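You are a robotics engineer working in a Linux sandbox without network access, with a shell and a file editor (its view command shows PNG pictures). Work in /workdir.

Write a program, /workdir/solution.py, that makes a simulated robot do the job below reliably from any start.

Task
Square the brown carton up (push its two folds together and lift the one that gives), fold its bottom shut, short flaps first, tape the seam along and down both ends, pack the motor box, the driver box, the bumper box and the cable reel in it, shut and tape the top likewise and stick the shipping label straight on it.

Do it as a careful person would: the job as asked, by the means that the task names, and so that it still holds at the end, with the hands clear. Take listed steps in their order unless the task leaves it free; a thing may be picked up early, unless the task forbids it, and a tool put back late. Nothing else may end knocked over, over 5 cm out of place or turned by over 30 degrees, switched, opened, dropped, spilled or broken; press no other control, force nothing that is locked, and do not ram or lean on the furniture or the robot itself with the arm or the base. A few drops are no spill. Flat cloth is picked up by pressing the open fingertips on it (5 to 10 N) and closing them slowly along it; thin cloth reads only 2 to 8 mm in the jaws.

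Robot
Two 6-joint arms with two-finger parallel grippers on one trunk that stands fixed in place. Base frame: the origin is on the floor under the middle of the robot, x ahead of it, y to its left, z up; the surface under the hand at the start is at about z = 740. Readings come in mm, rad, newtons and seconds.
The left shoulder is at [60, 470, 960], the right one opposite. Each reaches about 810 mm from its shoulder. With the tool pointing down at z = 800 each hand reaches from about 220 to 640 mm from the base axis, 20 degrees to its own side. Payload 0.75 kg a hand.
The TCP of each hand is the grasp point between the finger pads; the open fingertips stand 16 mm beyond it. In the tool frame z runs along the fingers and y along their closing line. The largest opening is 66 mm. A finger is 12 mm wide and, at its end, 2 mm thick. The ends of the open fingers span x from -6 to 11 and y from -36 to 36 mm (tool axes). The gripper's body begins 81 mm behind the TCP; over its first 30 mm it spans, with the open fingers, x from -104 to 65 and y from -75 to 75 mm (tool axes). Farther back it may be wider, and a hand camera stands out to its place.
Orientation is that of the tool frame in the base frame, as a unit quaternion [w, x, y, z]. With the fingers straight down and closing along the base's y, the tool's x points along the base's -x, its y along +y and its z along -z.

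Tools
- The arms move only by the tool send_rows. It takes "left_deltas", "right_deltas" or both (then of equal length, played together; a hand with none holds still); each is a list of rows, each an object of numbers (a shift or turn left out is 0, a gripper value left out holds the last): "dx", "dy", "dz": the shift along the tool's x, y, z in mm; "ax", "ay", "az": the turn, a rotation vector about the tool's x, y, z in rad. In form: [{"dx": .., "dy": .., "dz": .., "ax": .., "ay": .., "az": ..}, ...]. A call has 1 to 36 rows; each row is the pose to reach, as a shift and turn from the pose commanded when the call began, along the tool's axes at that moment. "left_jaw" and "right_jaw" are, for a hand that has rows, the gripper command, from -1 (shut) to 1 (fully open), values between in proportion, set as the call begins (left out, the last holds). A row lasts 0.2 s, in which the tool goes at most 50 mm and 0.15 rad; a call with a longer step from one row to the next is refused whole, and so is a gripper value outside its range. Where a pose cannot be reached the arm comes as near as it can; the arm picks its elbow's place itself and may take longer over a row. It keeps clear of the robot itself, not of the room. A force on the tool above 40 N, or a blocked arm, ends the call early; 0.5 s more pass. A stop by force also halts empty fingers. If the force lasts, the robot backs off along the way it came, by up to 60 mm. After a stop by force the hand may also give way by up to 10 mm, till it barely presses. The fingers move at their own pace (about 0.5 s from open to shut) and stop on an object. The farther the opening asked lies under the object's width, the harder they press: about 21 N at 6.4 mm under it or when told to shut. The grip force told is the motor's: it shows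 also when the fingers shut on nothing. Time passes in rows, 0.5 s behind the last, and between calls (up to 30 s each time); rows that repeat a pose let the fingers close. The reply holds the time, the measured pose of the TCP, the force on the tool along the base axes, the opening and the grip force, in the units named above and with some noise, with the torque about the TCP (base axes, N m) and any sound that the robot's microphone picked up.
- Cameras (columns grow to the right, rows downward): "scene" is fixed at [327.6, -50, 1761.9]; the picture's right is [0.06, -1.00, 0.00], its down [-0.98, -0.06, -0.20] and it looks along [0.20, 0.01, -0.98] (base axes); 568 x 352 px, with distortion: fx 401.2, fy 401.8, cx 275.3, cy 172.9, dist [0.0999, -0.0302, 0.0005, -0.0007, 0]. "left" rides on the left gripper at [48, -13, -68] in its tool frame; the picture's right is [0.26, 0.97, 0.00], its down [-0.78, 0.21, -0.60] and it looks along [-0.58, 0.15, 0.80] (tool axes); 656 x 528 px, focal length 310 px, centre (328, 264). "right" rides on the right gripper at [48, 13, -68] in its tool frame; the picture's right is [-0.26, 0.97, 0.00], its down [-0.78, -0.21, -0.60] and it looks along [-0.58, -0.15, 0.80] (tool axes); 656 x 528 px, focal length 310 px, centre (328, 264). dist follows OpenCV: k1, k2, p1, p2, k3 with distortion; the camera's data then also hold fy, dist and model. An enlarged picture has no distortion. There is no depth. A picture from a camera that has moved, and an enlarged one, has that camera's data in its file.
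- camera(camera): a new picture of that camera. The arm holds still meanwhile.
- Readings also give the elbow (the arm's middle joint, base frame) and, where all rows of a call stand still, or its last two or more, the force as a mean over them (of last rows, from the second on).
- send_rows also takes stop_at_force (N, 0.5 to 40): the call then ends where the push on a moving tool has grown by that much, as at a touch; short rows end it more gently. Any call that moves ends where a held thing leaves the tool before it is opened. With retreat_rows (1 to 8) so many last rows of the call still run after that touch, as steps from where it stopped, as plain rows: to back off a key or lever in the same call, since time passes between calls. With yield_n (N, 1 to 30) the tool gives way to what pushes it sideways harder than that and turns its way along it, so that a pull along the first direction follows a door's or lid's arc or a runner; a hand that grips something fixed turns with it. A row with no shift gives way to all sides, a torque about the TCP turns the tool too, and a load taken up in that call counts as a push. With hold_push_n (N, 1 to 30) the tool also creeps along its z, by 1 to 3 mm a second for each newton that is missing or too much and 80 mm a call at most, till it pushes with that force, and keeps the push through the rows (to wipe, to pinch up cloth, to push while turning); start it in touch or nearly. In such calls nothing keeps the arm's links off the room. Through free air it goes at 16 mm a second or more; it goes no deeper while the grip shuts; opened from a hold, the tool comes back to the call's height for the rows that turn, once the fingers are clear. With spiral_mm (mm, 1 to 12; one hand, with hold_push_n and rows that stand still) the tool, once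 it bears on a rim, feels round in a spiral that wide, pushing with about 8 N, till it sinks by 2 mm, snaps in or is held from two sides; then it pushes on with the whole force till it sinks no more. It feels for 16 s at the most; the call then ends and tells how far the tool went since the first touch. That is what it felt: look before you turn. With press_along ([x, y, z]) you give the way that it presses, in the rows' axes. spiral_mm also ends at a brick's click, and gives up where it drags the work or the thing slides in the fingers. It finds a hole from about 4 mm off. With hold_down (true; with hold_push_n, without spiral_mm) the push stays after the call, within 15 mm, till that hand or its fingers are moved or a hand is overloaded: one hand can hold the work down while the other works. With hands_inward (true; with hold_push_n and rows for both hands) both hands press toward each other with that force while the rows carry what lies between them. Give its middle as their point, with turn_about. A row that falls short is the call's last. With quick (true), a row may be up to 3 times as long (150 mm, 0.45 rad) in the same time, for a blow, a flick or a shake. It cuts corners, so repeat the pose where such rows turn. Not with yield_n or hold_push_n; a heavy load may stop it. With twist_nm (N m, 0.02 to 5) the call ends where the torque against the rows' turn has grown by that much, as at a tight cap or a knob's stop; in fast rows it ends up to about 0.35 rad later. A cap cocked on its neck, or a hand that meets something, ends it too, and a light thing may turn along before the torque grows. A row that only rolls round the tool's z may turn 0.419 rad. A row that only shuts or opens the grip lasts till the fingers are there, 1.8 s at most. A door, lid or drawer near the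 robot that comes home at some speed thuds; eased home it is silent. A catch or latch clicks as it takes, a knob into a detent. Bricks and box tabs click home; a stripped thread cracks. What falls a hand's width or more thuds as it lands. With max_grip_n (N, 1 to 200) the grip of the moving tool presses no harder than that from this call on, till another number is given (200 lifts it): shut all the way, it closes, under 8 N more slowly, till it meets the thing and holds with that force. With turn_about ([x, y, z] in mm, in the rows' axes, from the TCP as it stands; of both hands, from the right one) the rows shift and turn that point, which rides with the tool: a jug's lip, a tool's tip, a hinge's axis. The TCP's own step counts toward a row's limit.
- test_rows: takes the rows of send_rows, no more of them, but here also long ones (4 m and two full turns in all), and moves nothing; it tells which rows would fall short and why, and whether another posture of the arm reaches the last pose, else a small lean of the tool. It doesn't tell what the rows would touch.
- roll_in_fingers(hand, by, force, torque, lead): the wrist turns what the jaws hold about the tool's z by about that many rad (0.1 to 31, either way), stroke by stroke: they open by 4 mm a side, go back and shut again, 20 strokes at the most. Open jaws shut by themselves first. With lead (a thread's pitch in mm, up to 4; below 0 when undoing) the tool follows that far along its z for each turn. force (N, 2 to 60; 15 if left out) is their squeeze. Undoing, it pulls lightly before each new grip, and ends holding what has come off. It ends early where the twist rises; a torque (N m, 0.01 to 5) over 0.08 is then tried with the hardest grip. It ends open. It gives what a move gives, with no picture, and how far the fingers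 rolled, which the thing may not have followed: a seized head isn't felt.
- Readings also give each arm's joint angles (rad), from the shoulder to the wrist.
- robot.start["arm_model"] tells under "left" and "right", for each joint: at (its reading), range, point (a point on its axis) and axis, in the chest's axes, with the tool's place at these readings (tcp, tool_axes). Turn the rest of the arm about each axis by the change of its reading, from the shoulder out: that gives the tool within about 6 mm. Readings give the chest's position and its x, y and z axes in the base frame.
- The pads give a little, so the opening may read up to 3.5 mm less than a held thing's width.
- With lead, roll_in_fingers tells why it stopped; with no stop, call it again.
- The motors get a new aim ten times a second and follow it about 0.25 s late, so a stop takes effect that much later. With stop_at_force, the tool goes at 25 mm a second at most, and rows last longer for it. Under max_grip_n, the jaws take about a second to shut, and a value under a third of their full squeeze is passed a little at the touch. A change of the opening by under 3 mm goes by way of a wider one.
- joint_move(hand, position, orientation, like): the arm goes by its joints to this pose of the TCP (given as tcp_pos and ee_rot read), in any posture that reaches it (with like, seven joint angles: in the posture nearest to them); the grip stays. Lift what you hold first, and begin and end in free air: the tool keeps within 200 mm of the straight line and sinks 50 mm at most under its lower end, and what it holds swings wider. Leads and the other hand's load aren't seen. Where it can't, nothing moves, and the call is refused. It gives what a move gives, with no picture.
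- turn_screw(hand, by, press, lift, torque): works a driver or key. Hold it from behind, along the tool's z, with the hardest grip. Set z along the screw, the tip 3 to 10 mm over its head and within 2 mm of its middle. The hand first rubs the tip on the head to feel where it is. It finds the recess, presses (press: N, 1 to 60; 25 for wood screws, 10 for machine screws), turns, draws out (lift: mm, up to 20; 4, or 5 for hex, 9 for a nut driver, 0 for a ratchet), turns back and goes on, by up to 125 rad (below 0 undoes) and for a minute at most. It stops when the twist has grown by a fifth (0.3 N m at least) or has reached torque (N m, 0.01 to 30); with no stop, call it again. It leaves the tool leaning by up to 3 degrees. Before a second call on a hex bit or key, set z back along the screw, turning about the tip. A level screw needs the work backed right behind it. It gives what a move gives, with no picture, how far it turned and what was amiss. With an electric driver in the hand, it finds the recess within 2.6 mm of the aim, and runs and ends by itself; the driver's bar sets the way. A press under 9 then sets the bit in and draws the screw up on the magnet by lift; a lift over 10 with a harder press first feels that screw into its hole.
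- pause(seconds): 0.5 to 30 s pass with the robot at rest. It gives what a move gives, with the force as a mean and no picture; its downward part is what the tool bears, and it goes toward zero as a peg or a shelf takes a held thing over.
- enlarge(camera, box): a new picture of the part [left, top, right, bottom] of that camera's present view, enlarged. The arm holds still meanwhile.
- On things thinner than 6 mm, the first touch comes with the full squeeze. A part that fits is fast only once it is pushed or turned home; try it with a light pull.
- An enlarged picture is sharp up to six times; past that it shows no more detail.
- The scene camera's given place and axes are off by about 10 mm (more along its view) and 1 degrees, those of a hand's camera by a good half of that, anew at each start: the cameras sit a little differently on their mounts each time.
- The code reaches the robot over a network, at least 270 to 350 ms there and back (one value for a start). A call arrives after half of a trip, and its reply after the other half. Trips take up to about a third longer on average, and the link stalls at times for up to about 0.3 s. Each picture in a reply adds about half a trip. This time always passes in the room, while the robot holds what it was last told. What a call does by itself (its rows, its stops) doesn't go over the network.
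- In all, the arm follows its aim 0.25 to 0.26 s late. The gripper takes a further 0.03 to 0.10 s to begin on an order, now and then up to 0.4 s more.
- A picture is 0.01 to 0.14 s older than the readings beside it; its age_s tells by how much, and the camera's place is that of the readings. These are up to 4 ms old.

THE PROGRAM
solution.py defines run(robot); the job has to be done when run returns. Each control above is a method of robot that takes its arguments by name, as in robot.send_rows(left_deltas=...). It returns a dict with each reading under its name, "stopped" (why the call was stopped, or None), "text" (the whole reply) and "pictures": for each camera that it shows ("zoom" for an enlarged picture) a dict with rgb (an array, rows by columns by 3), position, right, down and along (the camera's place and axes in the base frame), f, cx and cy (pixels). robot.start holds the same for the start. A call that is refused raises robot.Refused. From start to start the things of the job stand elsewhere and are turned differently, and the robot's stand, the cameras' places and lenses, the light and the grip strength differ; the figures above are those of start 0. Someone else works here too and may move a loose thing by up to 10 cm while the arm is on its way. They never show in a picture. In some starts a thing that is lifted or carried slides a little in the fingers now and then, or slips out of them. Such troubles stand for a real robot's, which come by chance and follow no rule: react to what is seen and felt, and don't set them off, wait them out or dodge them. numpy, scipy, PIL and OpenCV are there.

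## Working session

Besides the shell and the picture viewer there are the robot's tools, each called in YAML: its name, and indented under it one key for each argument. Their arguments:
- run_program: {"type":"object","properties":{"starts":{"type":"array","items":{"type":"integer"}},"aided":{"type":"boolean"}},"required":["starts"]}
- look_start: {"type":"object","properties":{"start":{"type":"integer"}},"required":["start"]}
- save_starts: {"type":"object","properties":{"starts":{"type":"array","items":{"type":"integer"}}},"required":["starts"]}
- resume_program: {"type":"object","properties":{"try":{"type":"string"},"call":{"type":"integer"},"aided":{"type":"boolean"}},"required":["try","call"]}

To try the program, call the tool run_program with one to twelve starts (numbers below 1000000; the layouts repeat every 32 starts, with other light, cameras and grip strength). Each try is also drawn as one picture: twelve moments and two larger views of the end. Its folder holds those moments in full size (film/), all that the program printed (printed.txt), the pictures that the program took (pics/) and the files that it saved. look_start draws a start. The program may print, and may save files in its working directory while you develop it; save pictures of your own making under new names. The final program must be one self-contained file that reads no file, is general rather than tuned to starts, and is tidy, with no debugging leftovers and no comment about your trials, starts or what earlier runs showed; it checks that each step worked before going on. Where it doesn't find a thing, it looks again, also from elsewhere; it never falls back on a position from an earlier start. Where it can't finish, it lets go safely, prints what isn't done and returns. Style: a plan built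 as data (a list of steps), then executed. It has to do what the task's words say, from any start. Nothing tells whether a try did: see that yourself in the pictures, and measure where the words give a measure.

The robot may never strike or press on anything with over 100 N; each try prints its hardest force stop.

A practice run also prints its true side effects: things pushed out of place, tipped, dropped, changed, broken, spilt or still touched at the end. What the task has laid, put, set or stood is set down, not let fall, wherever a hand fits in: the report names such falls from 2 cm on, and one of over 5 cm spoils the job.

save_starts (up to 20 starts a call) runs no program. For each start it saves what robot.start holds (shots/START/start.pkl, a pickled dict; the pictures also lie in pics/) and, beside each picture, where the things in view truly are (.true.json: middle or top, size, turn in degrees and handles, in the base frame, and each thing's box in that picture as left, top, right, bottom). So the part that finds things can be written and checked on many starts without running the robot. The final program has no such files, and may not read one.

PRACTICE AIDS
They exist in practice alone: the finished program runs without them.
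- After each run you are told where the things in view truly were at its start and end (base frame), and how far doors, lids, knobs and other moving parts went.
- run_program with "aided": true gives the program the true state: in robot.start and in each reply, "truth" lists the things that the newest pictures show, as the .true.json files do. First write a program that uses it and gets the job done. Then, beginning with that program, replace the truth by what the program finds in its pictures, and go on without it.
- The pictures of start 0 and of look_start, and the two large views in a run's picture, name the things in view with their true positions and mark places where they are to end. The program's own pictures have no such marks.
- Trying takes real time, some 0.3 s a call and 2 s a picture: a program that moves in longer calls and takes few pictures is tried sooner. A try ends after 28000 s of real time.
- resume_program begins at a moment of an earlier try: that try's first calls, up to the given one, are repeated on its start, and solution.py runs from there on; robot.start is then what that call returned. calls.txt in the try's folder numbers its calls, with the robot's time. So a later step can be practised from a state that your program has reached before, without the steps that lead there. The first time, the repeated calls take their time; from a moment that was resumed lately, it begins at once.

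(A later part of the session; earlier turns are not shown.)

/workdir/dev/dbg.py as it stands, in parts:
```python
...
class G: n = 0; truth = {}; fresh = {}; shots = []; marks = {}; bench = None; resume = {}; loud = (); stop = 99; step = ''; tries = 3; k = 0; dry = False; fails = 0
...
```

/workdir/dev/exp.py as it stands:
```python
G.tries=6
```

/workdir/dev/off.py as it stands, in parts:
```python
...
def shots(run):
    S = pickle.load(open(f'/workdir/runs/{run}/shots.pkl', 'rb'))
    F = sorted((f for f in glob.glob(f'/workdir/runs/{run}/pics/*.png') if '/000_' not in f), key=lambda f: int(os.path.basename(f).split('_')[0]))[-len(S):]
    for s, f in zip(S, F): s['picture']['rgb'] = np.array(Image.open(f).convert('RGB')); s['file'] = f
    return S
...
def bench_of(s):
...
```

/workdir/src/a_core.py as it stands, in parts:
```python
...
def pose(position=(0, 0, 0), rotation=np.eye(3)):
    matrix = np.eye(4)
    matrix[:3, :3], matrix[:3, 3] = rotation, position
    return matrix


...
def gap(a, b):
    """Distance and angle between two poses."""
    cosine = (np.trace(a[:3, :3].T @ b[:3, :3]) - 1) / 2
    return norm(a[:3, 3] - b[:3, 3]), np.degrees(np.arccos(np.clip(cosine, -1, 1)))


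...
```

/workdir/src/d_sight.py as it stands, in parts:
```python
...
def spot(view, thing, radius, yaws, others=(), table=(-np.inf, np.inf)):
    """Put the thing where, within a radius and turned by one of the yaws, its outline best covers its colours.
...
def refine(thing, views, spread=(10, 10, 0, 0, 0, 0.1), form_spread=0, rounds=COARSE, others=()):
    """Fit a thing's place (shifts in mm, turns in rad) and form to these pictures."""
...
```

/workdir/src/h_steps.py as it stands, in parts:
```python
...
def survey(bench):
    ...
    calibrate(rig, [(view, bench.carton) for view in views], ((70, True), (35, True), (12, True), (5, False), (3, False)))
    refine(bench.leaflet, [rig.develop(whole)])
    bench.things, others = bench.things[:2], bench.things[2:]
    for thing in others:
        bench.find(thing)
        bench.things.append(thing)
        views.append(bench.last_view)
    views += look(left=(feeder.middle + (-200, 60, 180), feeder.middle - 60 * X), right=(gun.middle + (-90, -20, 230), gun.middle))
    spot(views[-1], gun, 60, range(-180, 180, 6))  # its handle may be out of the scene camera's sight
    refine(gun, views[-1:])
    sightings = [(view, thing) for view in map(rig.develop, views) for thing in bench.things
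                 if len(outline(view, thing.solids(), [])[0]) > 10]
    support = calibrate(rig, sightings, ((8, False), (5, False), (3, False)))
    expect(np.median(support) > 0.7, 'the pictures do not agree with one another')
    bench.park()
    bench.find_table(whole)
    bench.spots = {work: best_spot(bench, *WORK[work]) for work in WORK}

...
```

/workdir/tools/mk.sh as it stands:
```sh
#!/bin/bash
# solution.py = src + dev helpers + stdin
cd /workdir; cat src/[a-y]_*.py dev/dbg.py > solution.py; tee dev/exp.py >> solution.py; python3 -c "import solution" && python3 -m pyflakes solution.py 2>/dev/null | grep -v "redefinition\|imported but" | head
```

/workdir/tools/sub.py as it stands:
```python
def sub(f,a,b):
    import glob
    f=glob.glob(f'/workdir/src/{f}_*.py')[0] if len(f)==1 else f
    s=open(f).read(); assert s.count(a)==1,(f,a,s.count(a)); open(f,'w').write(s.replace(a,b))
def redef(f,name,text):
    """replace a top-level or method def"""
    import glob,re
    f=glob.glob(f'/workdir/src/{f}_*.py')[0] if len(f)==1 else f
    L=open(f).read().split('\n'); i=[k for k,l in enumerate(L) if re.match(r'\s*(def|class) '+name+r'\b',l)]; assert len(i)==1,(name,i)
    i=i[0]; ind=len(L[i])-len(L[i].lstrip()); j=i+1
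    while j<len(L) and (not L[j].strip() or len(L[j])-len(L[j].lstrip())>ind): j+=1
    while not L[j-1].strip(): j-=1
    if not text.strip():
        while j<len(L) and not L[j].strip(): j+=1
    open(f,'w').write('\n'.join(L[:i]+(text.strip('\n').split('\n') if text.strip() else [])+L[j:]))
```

View /workdir/v/a.png

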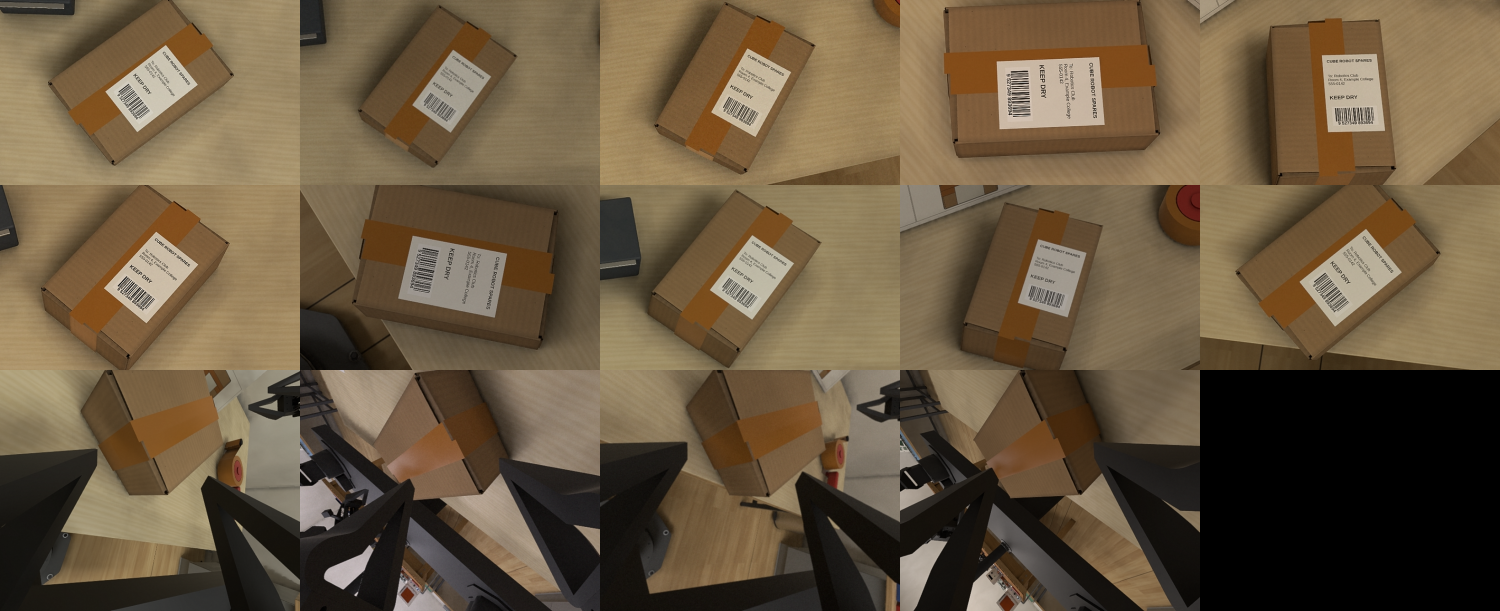

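View /workdir/runs/080_start29/film.png

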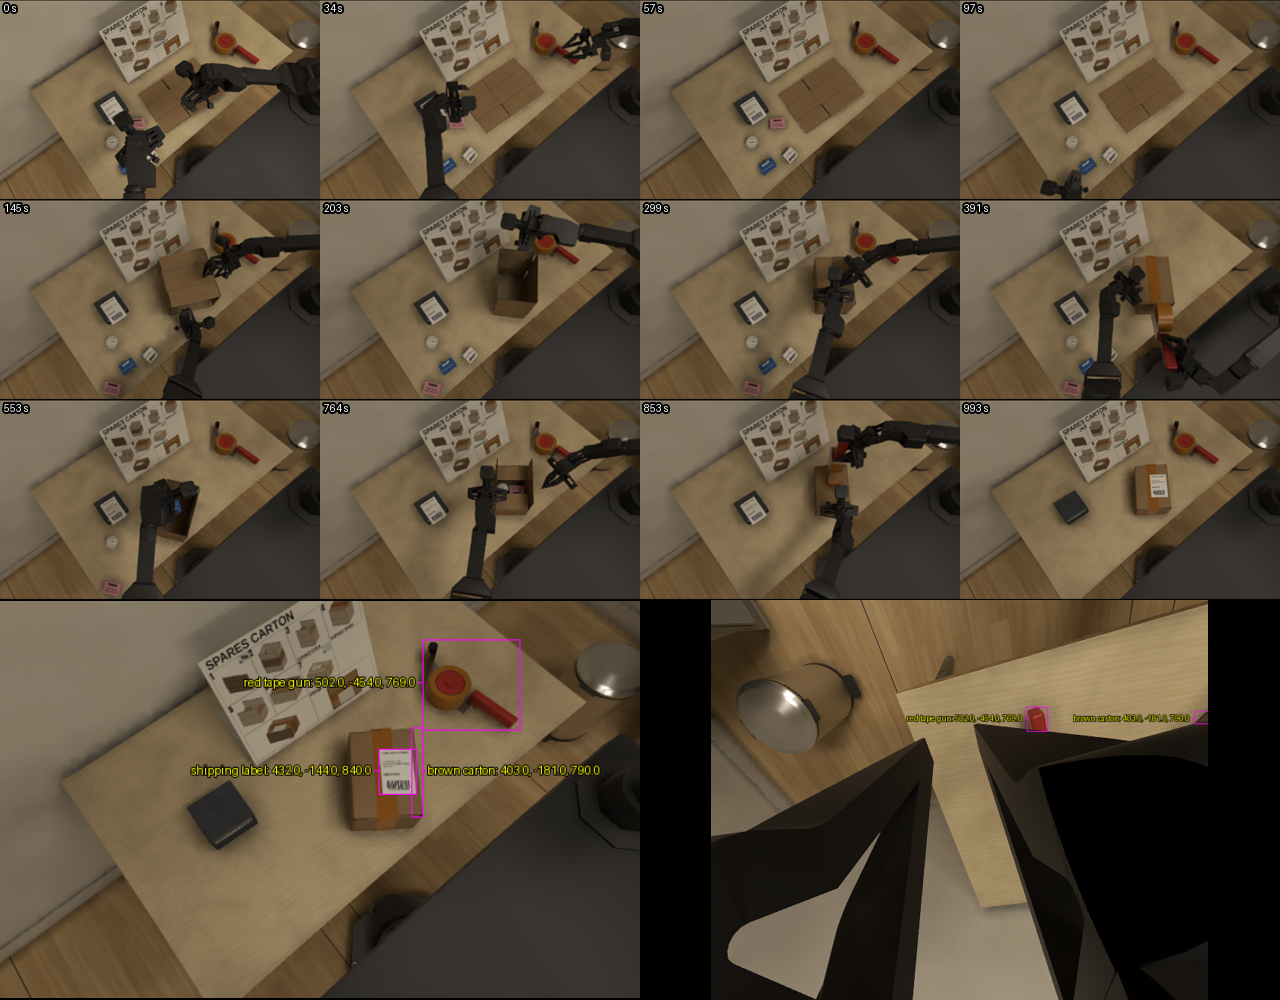

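```bash
cd /workdir && tools/mk.sh <<E
G.tries=8
E
python3 tools/smoke.py 080_start31 | cut -c1-100 | grep -v "^ *$"; ls -d runs/* | sed 's/.*start//' | sort -nu | paste -sd' '
```

```text
== 0 find everything call 0 t=7
stopped at 1 call 32
tape gun [486,-551,769] ERR [66.3,-3.4,0.0] yaw -44 tilt 0
0 3 4 6 7 8 9 10 11 13 18 20 22 23 24 25 26 27 29 30 31 32 33 34 35 36 37 38 39 40 41 42 43 44 45 46 47 48 49 50 51 53 64 65 66 69 70 72 77 80 81 82 85 96 102 113 118 124 128 150
```

```bash
cd /workdir && python3 - <<'E'
exec(open('tools/sub.py').read())
sub('h',"    spot(views[-1], gun, 60, range(-180, 180, 6))  # its handle may be out of the scene camera's sight\n","    gun.place = pose(gun.middle)  # its handle may have been out of the scene camera's sight\n    spot(views[-1], gun, 60, gun.yaws)\n")
E
cat > /tmp/t.py <<'E'
exec(open('/workdir/dev/off.py').read())
for R in sys.argv[1:]:
  for r in sorted(glob.glob(f'/workdir/runs/{R}_start*')):
    r=r.split('/')[-1]; S=shots(r); M=pickle.load(open(f'/workdir/runs/{r}/marks.pkl','rb'))
    if 1 not in M: continue
    s=[s for s in S if s['camera']=='right'][5]; b,v=bench_of(dict(s,state=M[1])); g=b.gun; k=g.place
    g.place=pose(g.middle+(15,-20,0)); a=spot(v,g,60,g.yaws); c=refine(g,[v]); print(r[9:],f'{a:.2f} {c:.2f}',np.int32(gap(k,g.place)),end=' | ',flush=True)
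E
python3 /tmp/t.py 080 068 > /tmp/a.txt & python3 /tmp/t.py 074; wait; cat /tmp/a.txt
```

```text
118 0.60 0.95 [0 0] | 124 0.62 0.95 [0 0] | 13 0.61 0.94 [0 0] | 150 0.56 0.95 [0 0] | 20 0.64 0.92 [0 0] | 23 0.59 0.90 [0 0] | 3 0.63 0.94 [0 0] | 48 0.61 0.94 [1 0] | 70 0.62 0.97 [0 0] | 85 0.68 0.94 [1 0] | 96 0.57 0.93 [0 0] | 102 0.62 0.96 [0 0] | 113 0.54 0.89 [0 0] | 128 0.58 0.95 [0 0] | 24 0.64 0.95 [0 0] | 25 0.68 0.95 [0 0] | 26 0.62 0.92 [0 0] | 27 0.65 0.92 [0 0] | 29 0.62 0.94 [1 0] | 30 0.59 0.92 [0 0] | 31 0.58 0.91 [0 0] | 77 0.57 0.94 [0 0] | 80 0.62 0.95 [  0 136] | 39 0.63 0.93 [0 0] | 41 0.60 0.95 [0 0] | 44 0.64 0.93 [0 0] | 46 0.59 0.95 [0 0] | 47 0.66 0.95 [0 0] | 48 0.61 0.93 [1 0] | 51 0.63 0.93 [0 0] | 70 0.62 0.95 [0 0] | 85 0.69 0.96 [2 0] | 
```

```bash
cd /workdir && tools/mk.sh <<E
G.tries=8
E
python3 tools/smoke.py 080_start31 | cut -c1-100 | grep -v "^ *$"
```

```text
== 0 find everything call 0 t=7
stopped at 1 call 32
tape gun [486,-551,769] ERR [-3.3,-1.0,0.0] yaw 1 tilt 0
```

run_program:
  starts: [31,80,125,130,97,100,101,168,107,114,117,99]
  aided: true

```text
start 31: the program ran to its end; ended at 1341 s after 526 calls; force stops 0; side effects: none; picture: runs/081_start31/film.png
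truly, at the start (base frame, mm): brown carton middle [481.0, -162.0, 742.0], turned -91.0 degrees; motor box middle [325.0, 112.0, 759.0], turned -70.0 degrees; brown carton inside top [439.0, -161.0, 818.0], turned -91.0 degrees; driver box middle [402.0, 216.0, 751.0], turned 63.0 degrees; bumper box middle [454.0, 41.0, 756.0], turned 111.0 degrees; cable reel middle [529.0, 166.0, 757.0], turned -28.0 degrees; shipping label middle [550.0, 50.0, 815.0], turned -90.0 degrees; brown carton front bottom flap middle [395.0, -160.0, 742.0], turned to 0.0 degrees (shut 90.0, open 0.0); brown carton left bottom flap middle [400.0, -125.0, 748.0], turned to 0.0 degrees (shut 90.0, open 0.0); brown carton back bottom flap middle [392.0, -310.0, 751.0], turned to 0.0 degrees (shut 90.0, open 0.0); brown carton left wall middle [482.0, -127.0, 748.0], turned to 2.0 degrees (shut 90.0, open 0.0); brown carton back wall middle [478.0, -312.0, 751.0], turned to 178.0 degrees (shut 90.0, open 0.0); brown carton left top flap middle [564.0, -128.0, 748.0], turned to 0.0 degrees (shut 90.0, open 0.0); brown carton front top flap middle [568.0, -163.0, 742.0], turned to 0.0 degrees (shut 90.0, open 0.0); brown carton back top flap middle [564.0, -313.0, 751.0], turned to 0.0 degrees (shut 90.0, open 0.0); label feeder middle [576.0, 50.0, 777.0], turned -90.0 degrees
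truly, at the end (base frame, mm): brown carton middle [395.0, -186.0, 790.0], turned 134.0 degrees; shipping label middle [428.0, -149.0, 840.0], turned -136.0 degrees; red tape gun middle [455.0, -564.0, 769.0], turned 6.0 degrees
truly, parts that move: brown carton front bottom flap turns from 90 (shut) to 0 (open) degrees: 0 at the start, -0.1 to 90.3 on the way, 90 at the end; brown carton left bottom flap turns from 90 (shut) to 0 (open) degrees: 0 at the start, 0 to 150 on the way, 89.7 at the end; brown carton back bottom flap turns from 90 (shut) to 0 (open) degrees: 0 at the start, -2.5 to 90.3 on the way, 90 at the end; brown carton left wall turns from 90 (shut) to 0 (open) degrees: 2 at the start, 2 to 135 on the way, 87.4 at the end; brown carton back wall turns from 90 (shut) to 0 (open) degrees: 178 at the start, 45 to 178 on the way, 92.6 at the end; brown carton left top flap turns from 90 (shut) to 0 (open) degrees: 0 at the start, -0.7 to 149.8 on the way, 90.1 at the end; brown carton front top flap turns from 90 (shut) to 0 (open) degrees: 0 at the start, 0 to 90.3 on the way, 90.3 at the end; brown carton back top flap turns from 90 (shut) to 0 (open) degrees: 0 at the start, -0.2 to 90.3 on the way, 90.2 at the end

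start 80: the program ran to its end; ended at 1143 s after 476 calls; force stops 0; side effects: none; picture: runs/081_start80/film.png
truly, at the start (base frame, mm): brown carton middle [485.0, -91.0, 742.0], turned -82.0 degrees; motor box middle [455.0, 283.0, 759.0], turned -120.0 degrees; brown carton inside top [443.0, -97.0, 818.0], turned -82.0 degrees; driver box middle [343.0, 216.0, 751.0], turned -173.0 degrees; bumper box middle [425.0, 89.0, 756.0], turned -88.0 degrees; cable reel middle [518.0, 178.0, 757.0], turned -144.0 degrees; shipping label middle [639.0, 117.0, 815.0], turned -73.0 degrees; brown carton left bottom flap middle [398.0, -68.0, 748.0], turned to 0.0 degrees (shut 90.0, open 0.0); brown carton front bottom flap middle [399.0, -103.0, 742.0], turned to 0.0 degrees (shut 90.0, open 0.0); brown carton left wall middle [480.0, -57.0, 748.0], turned to 2.0 degrees (shut 90.0, open 0.0); brown carton back bottom flap middle [420.0, -252.0, 751.0], turned to 0.0 degrees (shut 90.0, open 0.0); brown carton back wall middle [505.0, -240.0, 751.0], turned to 178.0 degrees (shut 90.0, open 0.0); brown carton left top flap middle [561.0, -45.0, 748.0], turned to 0.0 degrees (shut 90.0, open 0.0); brown carton front top flap middle [570.0, -80.0, 742.0], turned to 0.0 degrees (shut 90.0, open 0.0); brown carton back top flap middle [591.0, -228.0, 751.0], turned to 0.0 degrees (shut 90.0, open 0.0)
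truly, at the end (base frame, mm): brown carton middle [390.0, -174.0, 790.0], turned 137.0 degrees; shipping label middle [423.0, -138.0, 840.0], turned -133.0 degrees; red tape gun middle [513.0, -563.0, 769.0], turned -5.0 degrees
truly, parts that move: brown carton left bottom flap turns from 90 (shut) to 0 (open) degrees: 0 at the start, 0 to 150.2 on the way, 89.7 at the end; brown carton front bottom flap turns from 90 (shut) to 0 (open) degrees: 0 at the start, -0.1 to 90.3 on the way, 90 at the end; brown carton left wall turns from 90 (shut) to 0 (open) degrees: 2 at the start, 2 to 135 on the way, 87.4 at the end; brown carton back bottom flap turns from 90 (shut) to 0 (open) degrees: 0 at the start, -4 to 90.3 on the way, 90 at the end; brown carton back wall turns from 90 (shut) to 0 (open) degrees: 178 at the start, 45 to 178 on the way, 92.6 at the end; brown carton left top flap turns from 90 (shut) to 0 (open) degrees: 0 at the start, -0.9 to 152.9 on the way, 92.3 at the end; brown carton front top flap turns from 90 (shut) to 0 (open) degrees: 0 at the start, -1.7 to 90.4 on the way, 90.3 at the end; brown carton back top flap turns from 90 (shut) to 0 (open) degrees: 0 at the start, 0 to 90.4 on the way, 90.2 at the end

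start 125: the program ran to its end; ended at 998 s after 392 calls; force stops 0; side effects: none; picture: runs/081_start125/film.png
truly, at the start (base frame, mm): brown carton middle [483.0, -10.0, 742.0], turned -94.0 degrees; motor box middle [337.0, 227.0, 759.0], turned 97.0 degrees; brown carton inside top [441.0, -7.0, 818.0], turned -94.0 degrees; driver box middle [491.0, 183.0, 751.0], turned -126.0 degrees; bumper box middle [366.0, 334.0, 756.0], turned -94.0 degrees; cable reel middle [494.0, 327.0, 757.0], turned 54.0 degrees; shipping label middle [598.0, 235.0, 815.0], turned -94.0 degrees; brown carton front bottom flap middle [396.0, -3.0, 742.0], turned to 0.0 degrees (shut 90.0, open 0.0); brown carton left bottom flap middle [403.0, 32.0, 748.0], turned to 0.0 degrees (shut 90.0, open 0.0); brown carton back bottom flap middle [385.0, -153.0, 751.0], turned to 0.0 degrees (shut 90.0, open 0.0); brown carton left wall middle [485.0, 25.0, 748.0], turned to 2.0 degrees (shut 90.0, open 0.0); brown carton back wall middle [471.0, -159.0, 751.0], turned to 178.0 degrees (shut 90.0, open 0.0); brown carton left top flap middle [567.0, 19.0, 748.0], turned to 0.0 degrees (shut 90.0, open 0.0); label feeder middle [624.0, 233.0, 777.0], turned -94.0 degrees; brown carton front top flap middle [569.0, -17.0, 742.0], turned to 0.0 degrees (shut 90.0, open 0.0); brown carton back top flap middle [557.0, -166.0, 751.0], turned to 0.0 degrees (shut 90.0, open 0.0)
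truly, at the end (base frame, mm): brown carton middle [400.0, -176.0, 790.0], turned 140.0 degrees; shipping label middle [431.0, -138.0, 840.0], turned -130.0 degrees; red tape gun middle [497.0, -455.0, 769.0], turned 7.0 degrees
truly, parts that move: brown carton front bottom flap turns from 90 (shut) to 0 (open) degrees: 0 at the start, -0.1 to 90.3 on the way, 90 at the end; brown carton left bottom flap turns from 90 (shut) to 0 (open) degrees: 0 at the start, 0 to 150.6 on the way, 89.7 at the end; brown carton back bottom flap turns from 90 (shut) to 0 (open) degrees: 0 at the start, -6.3 to 90.3 on the way, 90 at the end; brown carton left wall turns from 90 (shut) to 0 (open) degrees: 2 at the start, 2 to 135 on the way, 87.5 at the end; brown carton back wall turns from 90 (shut) to 0 (open) degrees: 178 at the start, 45 to 178 on the way, 92.5 at the end; brown carton left top flap turns from 90 (shut) to 0 (open) degrees: 0 at the start, -1.7 to 149.1 on the way, 89.9 at the end; brown carton front top flap turns from 90 (shut) to 0 (open) degrees: 0 at the start, -0.2 to 90.3 on the way, 90.2 at the end; brown carton back top flap turns from 90 (shut) to 0 (open) degrees: 0 at the start, -0.1 to 90.3 on the way, 90.2 at the end

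start 130: the program ran to its end; ended at 314 s after 146 calls; force stops 0; side effects: none; picture: runs/081_start130/film.png
truly, at the start (base frame, mm): brown carton middle [411.0, -223.0, 742.0], turned -61.0 degrees; motor box middle [413.0, 206.0, 759.0], turned -50.0 degrees; brown carton inside top [374.0, -244.0, 818.0], turned -61.0 degrees; driver box middle [300.0, 109.0, 751.0], turned -112.0 degrees; bumper box middle [439.0, 39.0, 756.0], turned 113.0 degrees; cable reel middle [584.0, 179.0, 757.0], turned -144.0 degrees; shipping label middle [548.0, 19.0, 815.0], turned -91.0 degrees; label feeder middle [574.0, 19.0, 777.0], turned -91.0 degrees; brown carton left bottom flap middle [322.0, -233.0, 748.0], turned to 0.0 degrees (shut 90.0, open 0.0); brown carton left wall middle [393.0, -193.0, 748.0], turned to 2.0 degrees (shut 90.0, open 0.0); brown carton front bottom flap middle [335.0, -265.0, 742.0], turned to 0.0 degrees (shut 90.0, open 0.0); brown carton left top flap middle [465.0, -152.0, 748.0], turned to 0.0 degrees (shut 90.0, open 0.0); brown carton front top flap middle [486.0, -181.0, 742.0], turned to 0.0 degrees (shut 90.0, open 0.0); brown carton back bottom flap middle [409.0, -396.0, 751.0], turned to 0.0 degrees (shut 90.0, open 0.0); brown carton back wall middle [484.0, -354.0, 751.0], turned to 178.0 degrees (shut 90.0, open 0.0); brown carton back top flap middle [559.0, -312.0, 751.0], turned to 0.0 degrees (shut 90.0, open 0.0)
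truly, at the end (base frame, mm): motor box middle [413.0, 206.0, 759.0], turned -50.0 degrees; brown carton inside top [411.0, -218.0, 818.0], turned -118.0 degrees; driver box middle [297.0, 282.0, 751.0], turned -173.0 degrees; bumper box middle [456.0, 286.0, 756.0], turned -160.0 degrees; cable reel middle [584.0, 179.0, 757.0], turned -144.0 degrees; shipping label middle [548.0, 19.0, 815.0], turned -91.0 degrees; brown carton left bottom flap middle [393.0, -168.0, 748.0], turned to 0.4 degrees (shut 90.0, open 0.0); brown carton front bottom flap middle [373.0, -197.0, 742.0], turned to 0.0 degrees (shut 90.0, open 0.0); brown carton right wall middle [360.0, -401.0, 744.0], turned to 2.0 degrees (shut 90.0, open 0.0); brown carton right bottom flap middle [288.0, -361.0, 744.0], turned to 0.0 degrees (shut 90.0, open 0.0); brown carton back wall middle [377.0, -370.0, 751.0], turned to 178.0 degrees (shut 90.0, open 0.0); brown carton back bottom flap middle [301.0, -329.0, 751.0], turned to 0.0 degrees (shut 90.0, open 0.0); brown carton right top flap middle [433.0, -440.0, 744.0], turned to -0.0 degrees (shut 90.0, open 0.0); brown carton left wall middle [465.0, -207.0, 748.0], turned to 2.0 degrees (shut 90.0, open 0.0); brown carton back top flap middle [453.0, -411.0, 751.0], turned to 0.0 degrees (shut 90.0, open 0.0); brown carton left top flap middle [538.0, -246.0, 748.0], turned to 0.0 degrees (shut 90.0, open 0.0)
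truly, parts that move: brown carton left bottom flap turns from 90 (shut) to 0 (open) degrees: 0 at the start, 0 to 0.4 on the way, 0.4 at the end; brown carton left wall turns from 90 (shut) to 0 (open) degrees: 2 at the start, 2 to 2 on the way, 2 at the end; brown carton front bottom flap turns from 90 (shut) to 0 (open) degrees: 0 at the start, 0 to 0 on the way, 0 at the end; brown carton left top flap turns from 90 (shut) to 0 (open) degrees: 0 at the start, 0 to 0 on the way, 0 at the end; brown carton front top flap turns from 90 (shut) to 0 (open) degrees: 0 at the start, 0 to 0 on the way, 0 at the end; brown carton back bottom flap turns from 90 (shut) to 0 (open) degrees: 0 at the start, 0 to 0 on the way, 0 at the end; brown carton back wall turns from 90 (shut) to 0 (open) degrees: 178 at the start, 178 to 178 on the way, 178 at the end; brown carton back top flap turns from 90 (shut) to 0 (open) degrees: 0 at the start, 0 to 0 on the way, 0 at the end

start 97: the program ran to its end; ended at 1092 s after 450 calls; force stops 0; side effects: none; picture: runs/081_start97/film.png
truly, at the start (base frame, mm): brown carton middle [404.0, -21.0, 742.0], turned -110.0 degrees; motor box middle [377.0, 185.0, 759.0], turned 93.0 degrees; brown carton inside top [364.0, -7.0, 818.0], turned -110.0 degrees; driver box middle [396.0, 360.0, 751.0], turned 94.0 degrees; bumper box middle [485.0, 226.0, 756.0], turned 64.0 degrees; cable reel middle [498.0, 357.0, 757.0], turned 57.0 degrees; shipping label middle [580.0, 177.0, 815.0], turned -97.0 degrees; brown carton front bottom flap middle [322.0, 8.0, 742.0], turned to 0.0 degrees (shut 90.0, open 0.0); brown carton left bottom flap middle [338.0, 40.0, 748.0], turned to 0.0 degrees (shut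 90.0, open 0.0); brown carton left wall middle [415.0, 12.0, 748.0], turned to 2.0 degrees (shut 90.0, open 0.0); brown carton back wall middle [353.0, -162.0, 751.0], turned to 178.0 degrees (shut 90.0, open 0.0); brown carton back bottom flap middle [272.0, -133.0, 751.0], turned to 0.0 degrees (shut 90.0, open 0.0); brown carton left top flap middle [493.0, -15.0, 748.0], turned to 0.0 degrees (shut 90.0, open 0.0); brown carton front top flap middle [485.0, -50.0, 742.0], turned to 0.0 degrees (shut 90.0, open 0.0); label feeder middle [606.0, 174.0, 777.0], turned -97.0 degrees; brown carton back top flap middle [435.0, -191.0, 751.0], turned to 0.0 degrees (shut 90.0, open 0.0)
truly, at the end (base frame, mm): brown carton middle [391.0, -170.0, 790.0], turned 135.0 degrees; shipping label middle [425.0, -135.0, 840.0], turned -134.0 degrees; red tape gun middle [493.0, -438.0, 769.0], turned -18.0 degrees
truly, parts that move: brown carton front bottom flap turns from 90 (shut) to 0 (open) degrees: 0 at the start, -0.1 to 90.4 on the way, 90 at the end; brown carton left bottom flap turns from 90 (shut) to 0 (open) degrees: 0 at the start, 0 to 149.2 on the way, 89.7 at the end; brown carton left wall turns from 90 (shut) to 0 (open) degrees: 2 at the start, 2 to 135 on the way, 87.5 at the end; brown carton back wall turns from 90 (shut) to 0 (open) degrees: 178 at the start, 45 to 178 on the way, 92.5 at the end; brown carton back bottom flap turns from 90 (shut) to 0 (open) degrees: 0 at the start, -3.8 to 90.4 on the way, 90 at the end; brown carton left top flap turns from 90 (shut) to 0 (open) degrees: 0 at the start, -1.6 to 152.2 on the way, 91.7 at the end; brown carton front top flap turns from 90 (shut) to 0 (open) degrees: 0 at the start, -0.4 to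 90.4 on the way, 90.3 at the end; brown carton back top flap turns from 90 (shut) to 0 (open) degrees: 0 at the start, -2 to 90.4 on the way, 90.2 at the end

start 100: the program ran to its end; ended at 1014 s after 394 calls; force stops 0; side effects: none; picture: runs/081_start100/film.png
truly, at the start (base frame, mm): motor box middle [534.0, 266.0, 759.0], turned 73.0 degrees; brown carton inside top [478.0, -125.0, 818.0], turned -90.0 degrees; driver box middle [648.0, 217.0, 751.0], turned -110.0 degrees; bumper box middle [522.0, 163.0, 756.0], turned 138.0 degrees; cable reel middle [453.0, 265.0, 757.0], turned 107.0 degrees; shipping label middle [650.0, 100.0, 815.0], turned -90.0 degrees; brown carton left bottom flap middle [438.0, -90.0, 748.0], turned to 0.0 degrees (shut 90.0, open 0.0); brown carton front bottom flap middle [434.0, -125.0, 742.0], turned to 0.0 degrees (shut 90.0, open 0.0); brown carton left wall middle [520.0, -90.0, 748.0], turned to 2.0 degrees (shut 90.0, open 0.0); brown carton back bottom flap middle [434.0, -275.0, 751.0], turned to 0.0 degrees (shut 90.0, open 0.0); brown carton back wall middle [520.0, -275.0, 751.0], turned to 178.0 degrees (shut 90.0, open 0.0); brown carton left top flap middle [602.0, -90.0, 748.0], turned to 0.0 degrees (shut 90.0, open 0.0); brown carton front top flap middle [606.0, -125.0, 742.0], turned to 0.0 degrees (shut 90.0, open 0.0); brown carton back top flap middle [606.0, -275.0, 751.0], turned to 0.0 degrees (shut 90.0, open 0.0); label feeder middle [676.0, 100.0, 777.0], turned -90.0 degrees
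truly, at the end (base frame, mm): brown carton middle [391.0, -177.0, 790.0], turned 138.0 degrees; shipping label middle [424.0, -140.0, 840.0], turned -132.0 degrees
truly, parts that move: brown carton left bottom flap turns from 90 (shut) to 0 (open) degrees: 0 at the start, 0 to 150.3 on the way, 89.7 at the end; brown carton front bottom flap turns from 90 (shut) to 0 (open) degrees: 0 at the start, -0.1 to 90.3 on the way, 90 at the end; brown carton left wall turns from 90 (shut) to 0 (open) degrees: 2 at the start, 2 to 135 on the way, 89.2 at the end; brown carton back bottom flap turns from 90 (shut) to 0 (open) degrees: 0 at the start, -3.8 to 90.3 on the way, 90 at the end; brown carton back wall turns from 90 (shut) to 0 (open) degrees: 178 at the start, 45 to 178 on the way, 90.8 at the end; brown carton left top flap turns from 90 (shut) to 0 (open) degrees: 0 at the start, -0.8 to 150.8 on the way, 91.7 at the end; brown carton front top flap turns from 90 (shut) to 0 (open) degrees: 0 at the start, 0 to 90.6 on the way, 90.4 at the end; brown carton back top flap turns from 90 (shut) to 0 (open) degrees: 0 at the start, -0.6 to 90.5 on the way, 90.3 at the end

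start 101: the program ran to its end; ended at 1658 s after 639 calls; force stops 0; side effects: none; picture: runs/081_start101/film.png
truly, at the start (base frame, mm): brown carton middle [347.0, -153.0, 742.0], turned -76.0 degrees; motor box middle [419.0, 31.0, 759.0], turned -95.0 degrees; brown carton inside top [306.0, -163.0, 818.0], turned -76.0 degrees; driver box middle [330.0, 297.0, 751.0], turned -77.0 degrees; bumper box middle [384.0, 185.0, 756.0], turned 125.0 degrees; cable reel middle [288.0, 116.0, 757.0], turned 158.0 degrees; shipping label middle [542.0, 85.0, 815.0], turned -79.0 degrees; brown carton left wall middle [339.0, -119.0, 748.0], turned to 2.0 degrees (shut 90.0, open 0.0); brown carton left bottom flap middle [259.0, -139.0, 748.0], turned to 0.0 degrees (shut 90.0, open 0.0); brown carton front bottom flap middle [264.0, -174.0, 742.0], turned to 0.0 degrees (shut 90.0, open 0.0); brown carton left top flap middle [419.0, -99.0, 748.0], turned to 0.0 degrees (shut 90.0, open 0.0); brown carton front top flap middle [431.0, -132.0, 742.0], turned to 0.0 degrees (shut 90.0, open 0.0); brown carton back wall middle [383.0, -298.0, 751.0], turned to 178.0 degrees (shut 90.0, open 0.0); brown carton back bottom flap middle [300.0, -319.0, 751.0], turned to 0.0 degrees (shut 90.0, open 0.0); brown carton back top flap middle [467.0, -278.0, 751.0], turned to 0.0 degrees (shut 90.0, open 0.0); label feeder middle [568.0, 90.0, 777.0], turned -79.0 degrees
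truly, at the end (base frame, mm): brown carton middle [403.0, -174.0, 790.0], turned 129.0 degrees; shipping label middle [542.0, 85.0, 815.0], turned -79.0 degrees; red tape gun middle [438.0, -552.0, 769.0], turned -20.0 degrees
truly, parts that move: brown carton left wall turns from 90 (shut) to 0 (open) degrees: 2 at the start, 2 to 135 on the way, 87.4 at the end; brown carton left bottom flap turns from 90 (shut) to 0 (open) degrees: 0 at the start, 0 to 149.6 on the way, 89.7 at the end; brown carton front bottom flap turns from 90 (shut) to 0 (open) degrees: 0 at the start, -0.1 to 90.4 on the way, 90 at the end; brown carton left top flap turns from 90 (shut) to 0 (open) degrees: 0 at the start, -2.2 to 152.8 on the way, 92.1 at the end; brown carton front top flap turns from 90 (shut) to 0 (open) degrees: 0 at the start, -0.3 to 90.4 on the way, 90.3 at the end; brown carton back wall turns from 90 (shut) to 0 (open) degrees: 178 at the start, 45 to 178 on the way, 92.6 at the end; brown carton back bottom flap turns from 90 (shut) to 0 (open) degrees: 0 at the start, -1.8 to 90.4 on the way, 90 at the end; brown carton back top flap turns from 90 (shut) to 0 (open) degrees: 0 at the start, -0.4 to 90.4 on the way, 90.3 at the end

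start 168: the program ran to its end; ended at 417 s after 193 calls; force stops 0; side effects: none; picture: runs/081_start168/film.png
truly, at the start (base frame, mm): motor box middle [452.0, 314.0, 759.0], turned 30.0 degrees; brown carton inside top [455.0, -96.0, 818.0], turned -122.0 degrees; driver box middle [400.0, 147.0, 751.0], turned -37.0 degrees; bumper box middle [491.0, 192.0, 756.0], turned 97.0 degrees; cable reel middle [627.0, 237.0, 757.0], turned 167.0 degrees; shipping label middle [572.0, 118.0, 815.0], turned -88.0 degrees; brown carton back bottom flap middle [338.0, -200.0, 751.0], turned to 0.0 degrees (shut 90.0, open 0.0); brown carton front bottom flap middle [418.0, -73.0, 742.0], turned to 0.0 degrees (shut 90.0, open 0.0); brown carton left bottom flap middle [440.0, -45.0, 748.0], turned to 0.0 degrees (shut 90.0, open 0.0); brown carton back wall middle [411.0, -246.0, 751.0], turned to 178.0 degrees (shut 90.0, open 0.0); brown carton left wall middle [509.0, -89.0, 748.0], turned to 2.0 degrees (shut 90.0, open 0.0); label feeder middle [598.0, 119.0, 777.0], turned -88.0 degrees; brown carton back top flap middle [484.0, -292.0, 751.0], turned to 0.0 degrees (shut 90.0, open 0.0); brown carton front top flap middle [564.0, -164.0, 742.0], turned to 0.0 degrees (shut 90.0, open 0.0); brown carton left top flap middle [579.0, -133.0, 748.0], turned to 0.0 degrees (shut 90.0, open 0.0); red tape gun middle [511.0, -405.0, 769.0], turned 11.0 degrees
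truly, at the end (base frame, mm): motor box middle [452.0, 314.0, 759.0], turned 30.0 degrees; brown carton inside top [416.0, 40.0, 819.0], turned -137.0 degrees; driver box middle [337.0, 381.0, 751.0], turned 27.0 degrees; bumper box middle [519.0, 381.0, 756.0], turned -146.0 degrees; cable reel middle [627.0, 237.0, 757.0], turned 167.0 degrees; shipping label middle [573.0, 118.0, 815.0], turned -88.0 degrees
truly, parts that move: brown carton back bottom flap turns from 90 (shut) to 0 (open) degrees: 0 at the start, 0 to 0 on the way, 0 at the end; brown carton front bottom flap turns from 90 (shut) to 0 (open) degrees: 0 at the start, 0 to 0 on the way, -0 at the end; brown carton left bottom flap turns from 90 (shut) to 0 (open) degrees: 0 at the start, 0 to 0.4 on the way, 0.4 at the end; brown carton back wall turns from 90 (shut) to 0 (open) degrees: 178 at the start, 178 to 178 on the way, 178 at the end; brown carton left wall turns from 90 (shut) to 0 (open) degrees: 2 at the start, 2 to 2 on the way, 2 at the end; brown carton back top flap turns from 90 (shut) to 0 (open) degrees: 0 at the start, 0 to 0 on the way, 0 at the end; brown carton front top flap turns from 90 (shut) to 0 (open) degrees: 0 at the start, 0 to 0.1 on the way, 0.1 at the end; brown carton left top flap turns from 90 (shut) to 0 (open) degrees: 0 at the start, 0 to 0 on the way, 0 at the end

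start 107: the program ran to its end; ended at 1055 s after 427 calls; force stops 0; side effects: none; picture: runs/081_start107/film.png
truly, at the start (base frame, mm): brown carton middle [425.0, -65.0, 742.0], turned -60.0 degrees; motor box middle [305.0, 196.0, 759.0], turned -43.0 degrees; brown carton inside top [388.0, -86.0, 818.0], turned -60.0 degrees; driver box middle [467.0, 248.0, 751.0], turned -47.0 degrees; bumper box middle [317.0, 107.0, 756.0], turned 173.0 degrees; cable reel middle [596.0, 25.0, 757.0], turned 38.0 degrees; shipping label middle [581.0, 142.0, 815.0], turned -93.0 degrees; brown carton left bottom flap middle [336.0, -75.0, 748.0], turned to 0.0 degrees (shut 90.0, open 0.0); brown carton front bottom flap middle [350.0, -108.0, 742.0], turned to 0.0 degrees (shut 90.0, open 0.0); brown carton left wall middle [407.0, -34.0, 748.0], turned to 2.0 degrees (shut 90.0, open 0.0); brown carton back bottom flap middle [425.0, -238.0, 751.0], turned to 0.0 degrees (shut 90.0, open 0.0); brown carton back wall middle [500.0, -195.0, 751.0], turned to 178.0 degrees (shut 90.0, open 0.0); brown carton left top flap middle [479.0, 7.0, 748.0], turned to 0.0 degrees (shut 90.0, open 0.0); brown carton front top flap middle [500.0, -22.0, 742.0], turned to 0.0 degrees (shut 90.0, open 0.0); brown carton back top flap middle [574.0, -151.0, 751.0], turned to 0.0 degrees (shut 90.0, open 0.0); label feeder middle [607.0, 141.0, 777.0], turned -93.0 degrees
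truly, at the end (base frame, mm): brown carton middle [389.0, -170.0, 790.0], turned 137.0 degrees; shipping label middle [423.0, -131.0, 840.0], turned -133.0 degrees; red tape gun middle [432.0, -459.0, 769.0], turned -9.0 degrees
truly, parts that move: brown carton left bottom flap turns from 90 (shut) to 0 (open) degrees: 0 at the start, 0 to 153.7 on the way, 89.7 at the end; brown carton front bottom flap turns from 90 (shut) to 0 (open) degrees: 0 at the start, -0.1 to 90.4 on the way, 90 at the end; brown carton left wall turns from 90 (shut) to 0 (open) degrees: 2 at the start, 2 to 135 on the way, 87.6 at the end; brown carton back bottom flap turns from 90 (shut) to 0 (open) degrees: 0 at the start, -4.8 to 90.3 on the way, 90 at the end; brown carton back wall turns from 90 (shut) to 0 (open) degrees: 178 at the start, 45 to 178 on the way, 92.4 at the end; brown carton left top flap turns from 90 (shut) to 0 (open) degrees: 0 at the start, -0.5 to 151.4 on the way, 89.9 at the end; brown carton front top flap turns from 90 (shut) to 0 (open) degrees: 0 at the start, -0.8 to 90.3 on the way, 90.2 at the end; brown carton back top flap turns from 90 (shut) to 0 (open) degrees: 0 at the start, -0.3 to 90.3 on the way, 90.2 at the end

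start 114: the program ran to its end; ended at 975 s after 385 calls; force stops 0; side effects: none; picture: runs/081_start114/film.png
truly, at the start (base frame, mm): brown carton middle [355.0, -120.0, 742.0], turned -87.0 degrees; motor box middle [412.0, 231.0, 759.0], turned 98.0 degrees; brown carton inside top [313.0, -123.0, 818.0], turned -87.0 degrees; driver box middle [322.0, 254.0, 751.0], turned 73.0 degrees; bumper box middle [315.0, 65.0, 756.0], turned -49.0 degrees; cable reel middle [457.0, 355.0, 757.0], turned 58.0 degrees; shipping label middle [562.0, 135.0, 815.0], turned -87.0 degrees; brown carton left wall middle [353.0, -85.0, 748.0], turned to 2.0 degrees (shut 90.0, open 0.0); brown carton left bottom flap middle [271.0, -90.0, 748.0], turned to 0.0 degrees (shut 90.0, open 0.0); brown carton left top flap middle [436.0, -81.0, 748.0], turned to 0.0 degrees (shut 90.0, open 0.0); brown carton front bottom flap middle [269.0, -125.0, 742.0], turned to 0.0 degrees (shut 90.0, open 0.0); brown carton front top flap middle [441.0, -115.0, 742.0], turned to 0.0 degrees (shut 90.0, open 0.0); brown carton back wall middle [364.0, -270.0, 751.0], turned to 178.0 degrees (shut 90.0, open 0.0); label feeder middle [588.0, 137.0, 777.0], turned -87.0 degrees; brown carton back bottom flap middle [278.0, -275.0, 751.0], turned to 0.0 degrees (shut 90.0, open 0.0); brown carton back top flap middle [450.0, -265.0, 751.0], turned to 0.0 degrees (shut 90.0, open 0.0)
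truly, at the end (base frame, mm): brown carton middle [354.0, -181.0, 790.0], turned 133.0 degrees; shipping label middle [391.0, -144.0, 840.0], turned -136.0 degrees; red tape gun middle [438.0, -512.0, 769.0], turned 7.0 degrees
truly, parts that move: brown carton left wall turns from 90 (shut) to 0 (open) degrees: 2 at the start, 2 to 135 on the way, 87.4 at the end; brown carton left bottom flap turns from 90 (shut) to 0 (open) degrees: 0 at the start, 0 to 155.1 on the way, 90.3 at the end; brown carton left top flap turns from 90 (shut) to 0 (open) degrees: 0 at the start, -0.5 to 152.9 on the way, 92.4 at the end; brown carton front bottom flap turns from 90 (shut) to 0 (open) degrees: 0 at the start, -0.1 to 90.5 on the way, 90 at the end; brown carton front top flap turns from 90 (shut) to 0 (open) degrees: 0 at the start, 0 to 90.4 on the way, 90.3 at the end; brown carton back wall turns from 90 (shut) to 0 (open) degrees: 178 at the start, 45 to 178 on the way, 92.6 at the end; brown carton back bottom flap turns from 90 (shut) to 0 (open) degrees: 0 at the start, -4.7 to 90.4 on the way, 90 at the end; brown carton back top flap turns from 90 (shut) to 0 (open) degrees: 0 at the start, 0 to 90.4 on the way, 90.2 at the end

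start 117: the program ran to its end; ended at 1112 s after 433 calls; force stops 0; side effects: none; picture: runs/081_start117/film.png
truly, at the start (base frame, mm): brown carton middle [406.0, -153.0, 742.0], turned -61.0 degrees; motor box middle [339.0, 78.0, 759.0], turned -15.0 degrees; brown carton inside top [370.0, -174.0, 818.0], turned -61.0 degrees; driver box middle [386.0, 276.0, 751.0], turned 25.0 degrees; bumper box middle [614.0, -43.0, 756.0], turned 69.0 degrees; cable reel middle [448.0, 54.0, 757.0], turned 92.0 degrees; shipping label middle [646.0, 95.0, 815.0], turned -90.0 degrees; brown carton left bottom flap middle [317.0, -163.0, 748.0], turned to 0.0 degrees (shut 90.0, open 0.0); brown carton front bottom flap middle [331.0, -195.0, 742.0], turned to 0.0 degrees (shut 90.0, open 0.0); brown carton left wall middle [389.0, -122.0, 748.0], turned to 2.0 degrees (shut 90.0, open 0.0); brown carton back bottom flap middle [405.0, -326.0, 751.0], turned to 0.0 degrees (shut 90.0, open 0.0); brown carton back wall middle [480.0, -283.0, 751.0], turned to 178.0 degrees (shut 90.0, open 0.0); brown carton left top flap middle [461.0, -82.0, 748.0], turned to 0.0 degrees (shut 90.0, open 0.0); brown carton front top flap middle [481.0, -111.0, 742.0], turned to 0.0 degrees (shut 90.0, open 0.0); brown carton back top flap middle [555.0, -241.0, 751.0], turned to 0.0 degrees (shut 90.0, open 0.0); label feeder middle [672.0, 94.0, 777.0], turned -90.0 degrees
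truly, at the end (base frame, mm): brown carton middle [395.0, -185.0, 790.0], turned 139.0 degrees; shipping label middle [423.0, -145.0, 840.0], turned -131.0 degrees; red tape gun middle [532.0, -524.0, 769.0], turned 32.0 degrees
truly, parts that move: brown carton left bottom flap turns from 90 (shut) to 0 (open) degrees: 0 at the start, 0 to 149.7 on the way, 89.7 at the end; brown carton front bottom flap turns from 90 (shut) to 0 (open) degrees: 0 at the start, -0.1 to 90.3 on the way, 90 at the end; brown carton left wall turns from 90 (shut) to 0 (open) degrees: 2 at the start, 2 to 135 on the way, 87.5 at the end; brown carton back bottom flap turns from 90 (shut) to 0 (open) degrees: 0 at the start, -5 to 90.3 on the way, 90 at the end; brown carton back wall turns from 90 (shut) to 0 (open) degrees: 178 at the start, 45 to 178 on the way, 92.5 at the end; brown carton left top flap turns from 90 (shut) to 0 (open) degrees: 0 at the start, -0.6 to 148.7 on the way, 89.9 at the end; brown carton front top flap turns from 90 (shut) to 0 (open) degrees: 0 at the start, 0 to 90.3 on the way, 90.2 at the end; brown carton back top flap turns from 90 (shut) to 0 (open) degrees: 0 at the start, -0.4 to 90.3 on the way, 90.2 at the end

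start 99: the program ran to its end; ended at 1017 s after 409 calls; force stops 0; side effects: none; picture: runs/081_start99/film.png
truly, at the start (base frame, mm): brown carton middle [420.0, -75.0, 742.0], turned -90.0 degrees; motor box middle [325.0, 77.0, 759.0], turned 145.0 degrees; brown carton inside top [378.0, -75.0, 818.0], turned -90.0 degrees; driver box middle [357.0, 299.0, 751.0], turned 76.0 degrees; bumper box middle [463.0, 85.0, 756.0], turned -173.0 degrees; cable reel middle [446.0, 312.0, 757.0], turned -106.0 degrees; shipping label middle [550.0, 150.0, 815.0], turned -90.0 degrees; brown carton left bottom flap middle [338.0, -40.0, 748.0], turned to 0.0 degrees (shut 90.0, open 0.0); brown carton front bottom flap middle [334.0, -75.0, 742.0], turned to 0.0 degrees (shut 90.0, open 0.0); brown carton left wall middle [420.0, -40.0, 748.0], turned to 2.0 degrees (shut 90.0, open 0.0); brown carton back bottom flap middle [334.0, -225.0, 751.0], turned to 0.0 degrees (shut 90.0, open 0.0); brown carton back wall middle [420.0, -225.0, 751.0], turned to 178.0 degrees (shut 90.0, open 0.0); brown carton left top flap middle [502.0, -40.0, 748.0], turned to 0.0 degrees (shut 90.0, open 0.0); brown carton front top flap middle [506.0, -75.0, 742.0], turned to 0.0 degrees (shut 90.0, open 0.0); brown carton back top flap middle [506.0, -225.0, 751.0], turned to 0.0 degrees (shut 90.0, open 0.0); label feeder middle [576.0, 150.0, 777.0], turned -90.0 degrees
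truly, at the end (base frame, mm): brown carton middle [391.0, -178.0, 790.0], turned 136.0 degrees; shipping label middle [423.0, -143.0, 840.0], turned -133.0 degrees; red tape gun middle [465.0, -461.0, 769.0], turned 5.0 degrees
truly, parts that move: brown carton left bottom flap turns from 90 (shut) to 0 (open) degrees: 0 at the start, 0 to 149.3 on the way, 89.7 at the end; brown carton front bottom flap turns from 90 (shut) to 0 (open) degrees: 0 at the start, -0.1 to 90.4 on the way, 90 at the end; brown carton left wall turns from 90 (shut) to 0 (open) degrees: 2 at the start, 2 to 135 on the way, 87.5 at the end; brown carton back bottom flap turns from 90 (shut) to 0 (open) degrees: 0 at the start, -3.4 to 90.4 on the way, 90 at the end; brown carton back wall turns from 90 (shut) to 0 (open) degrees: 178 at the start, 45 to 178 on the way, 92.5 at the end; brown carton left top flap turns from 90 (shut) to 0 (open) degrees: 0 at the start, -1.6 to 151.2 on the way, 90.9 at the end; brown carton front top flap turns from 90 (shut) to 0 (open) degrees: 0 at the start, -0.8 to 90.4 on the way, 90.3 at the end; brown carton back top flap turns from 90 (shut) to 0 (open) degrees: 0 at the start, -1.9 to 90.4 on the way, 90.2 at the end
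```

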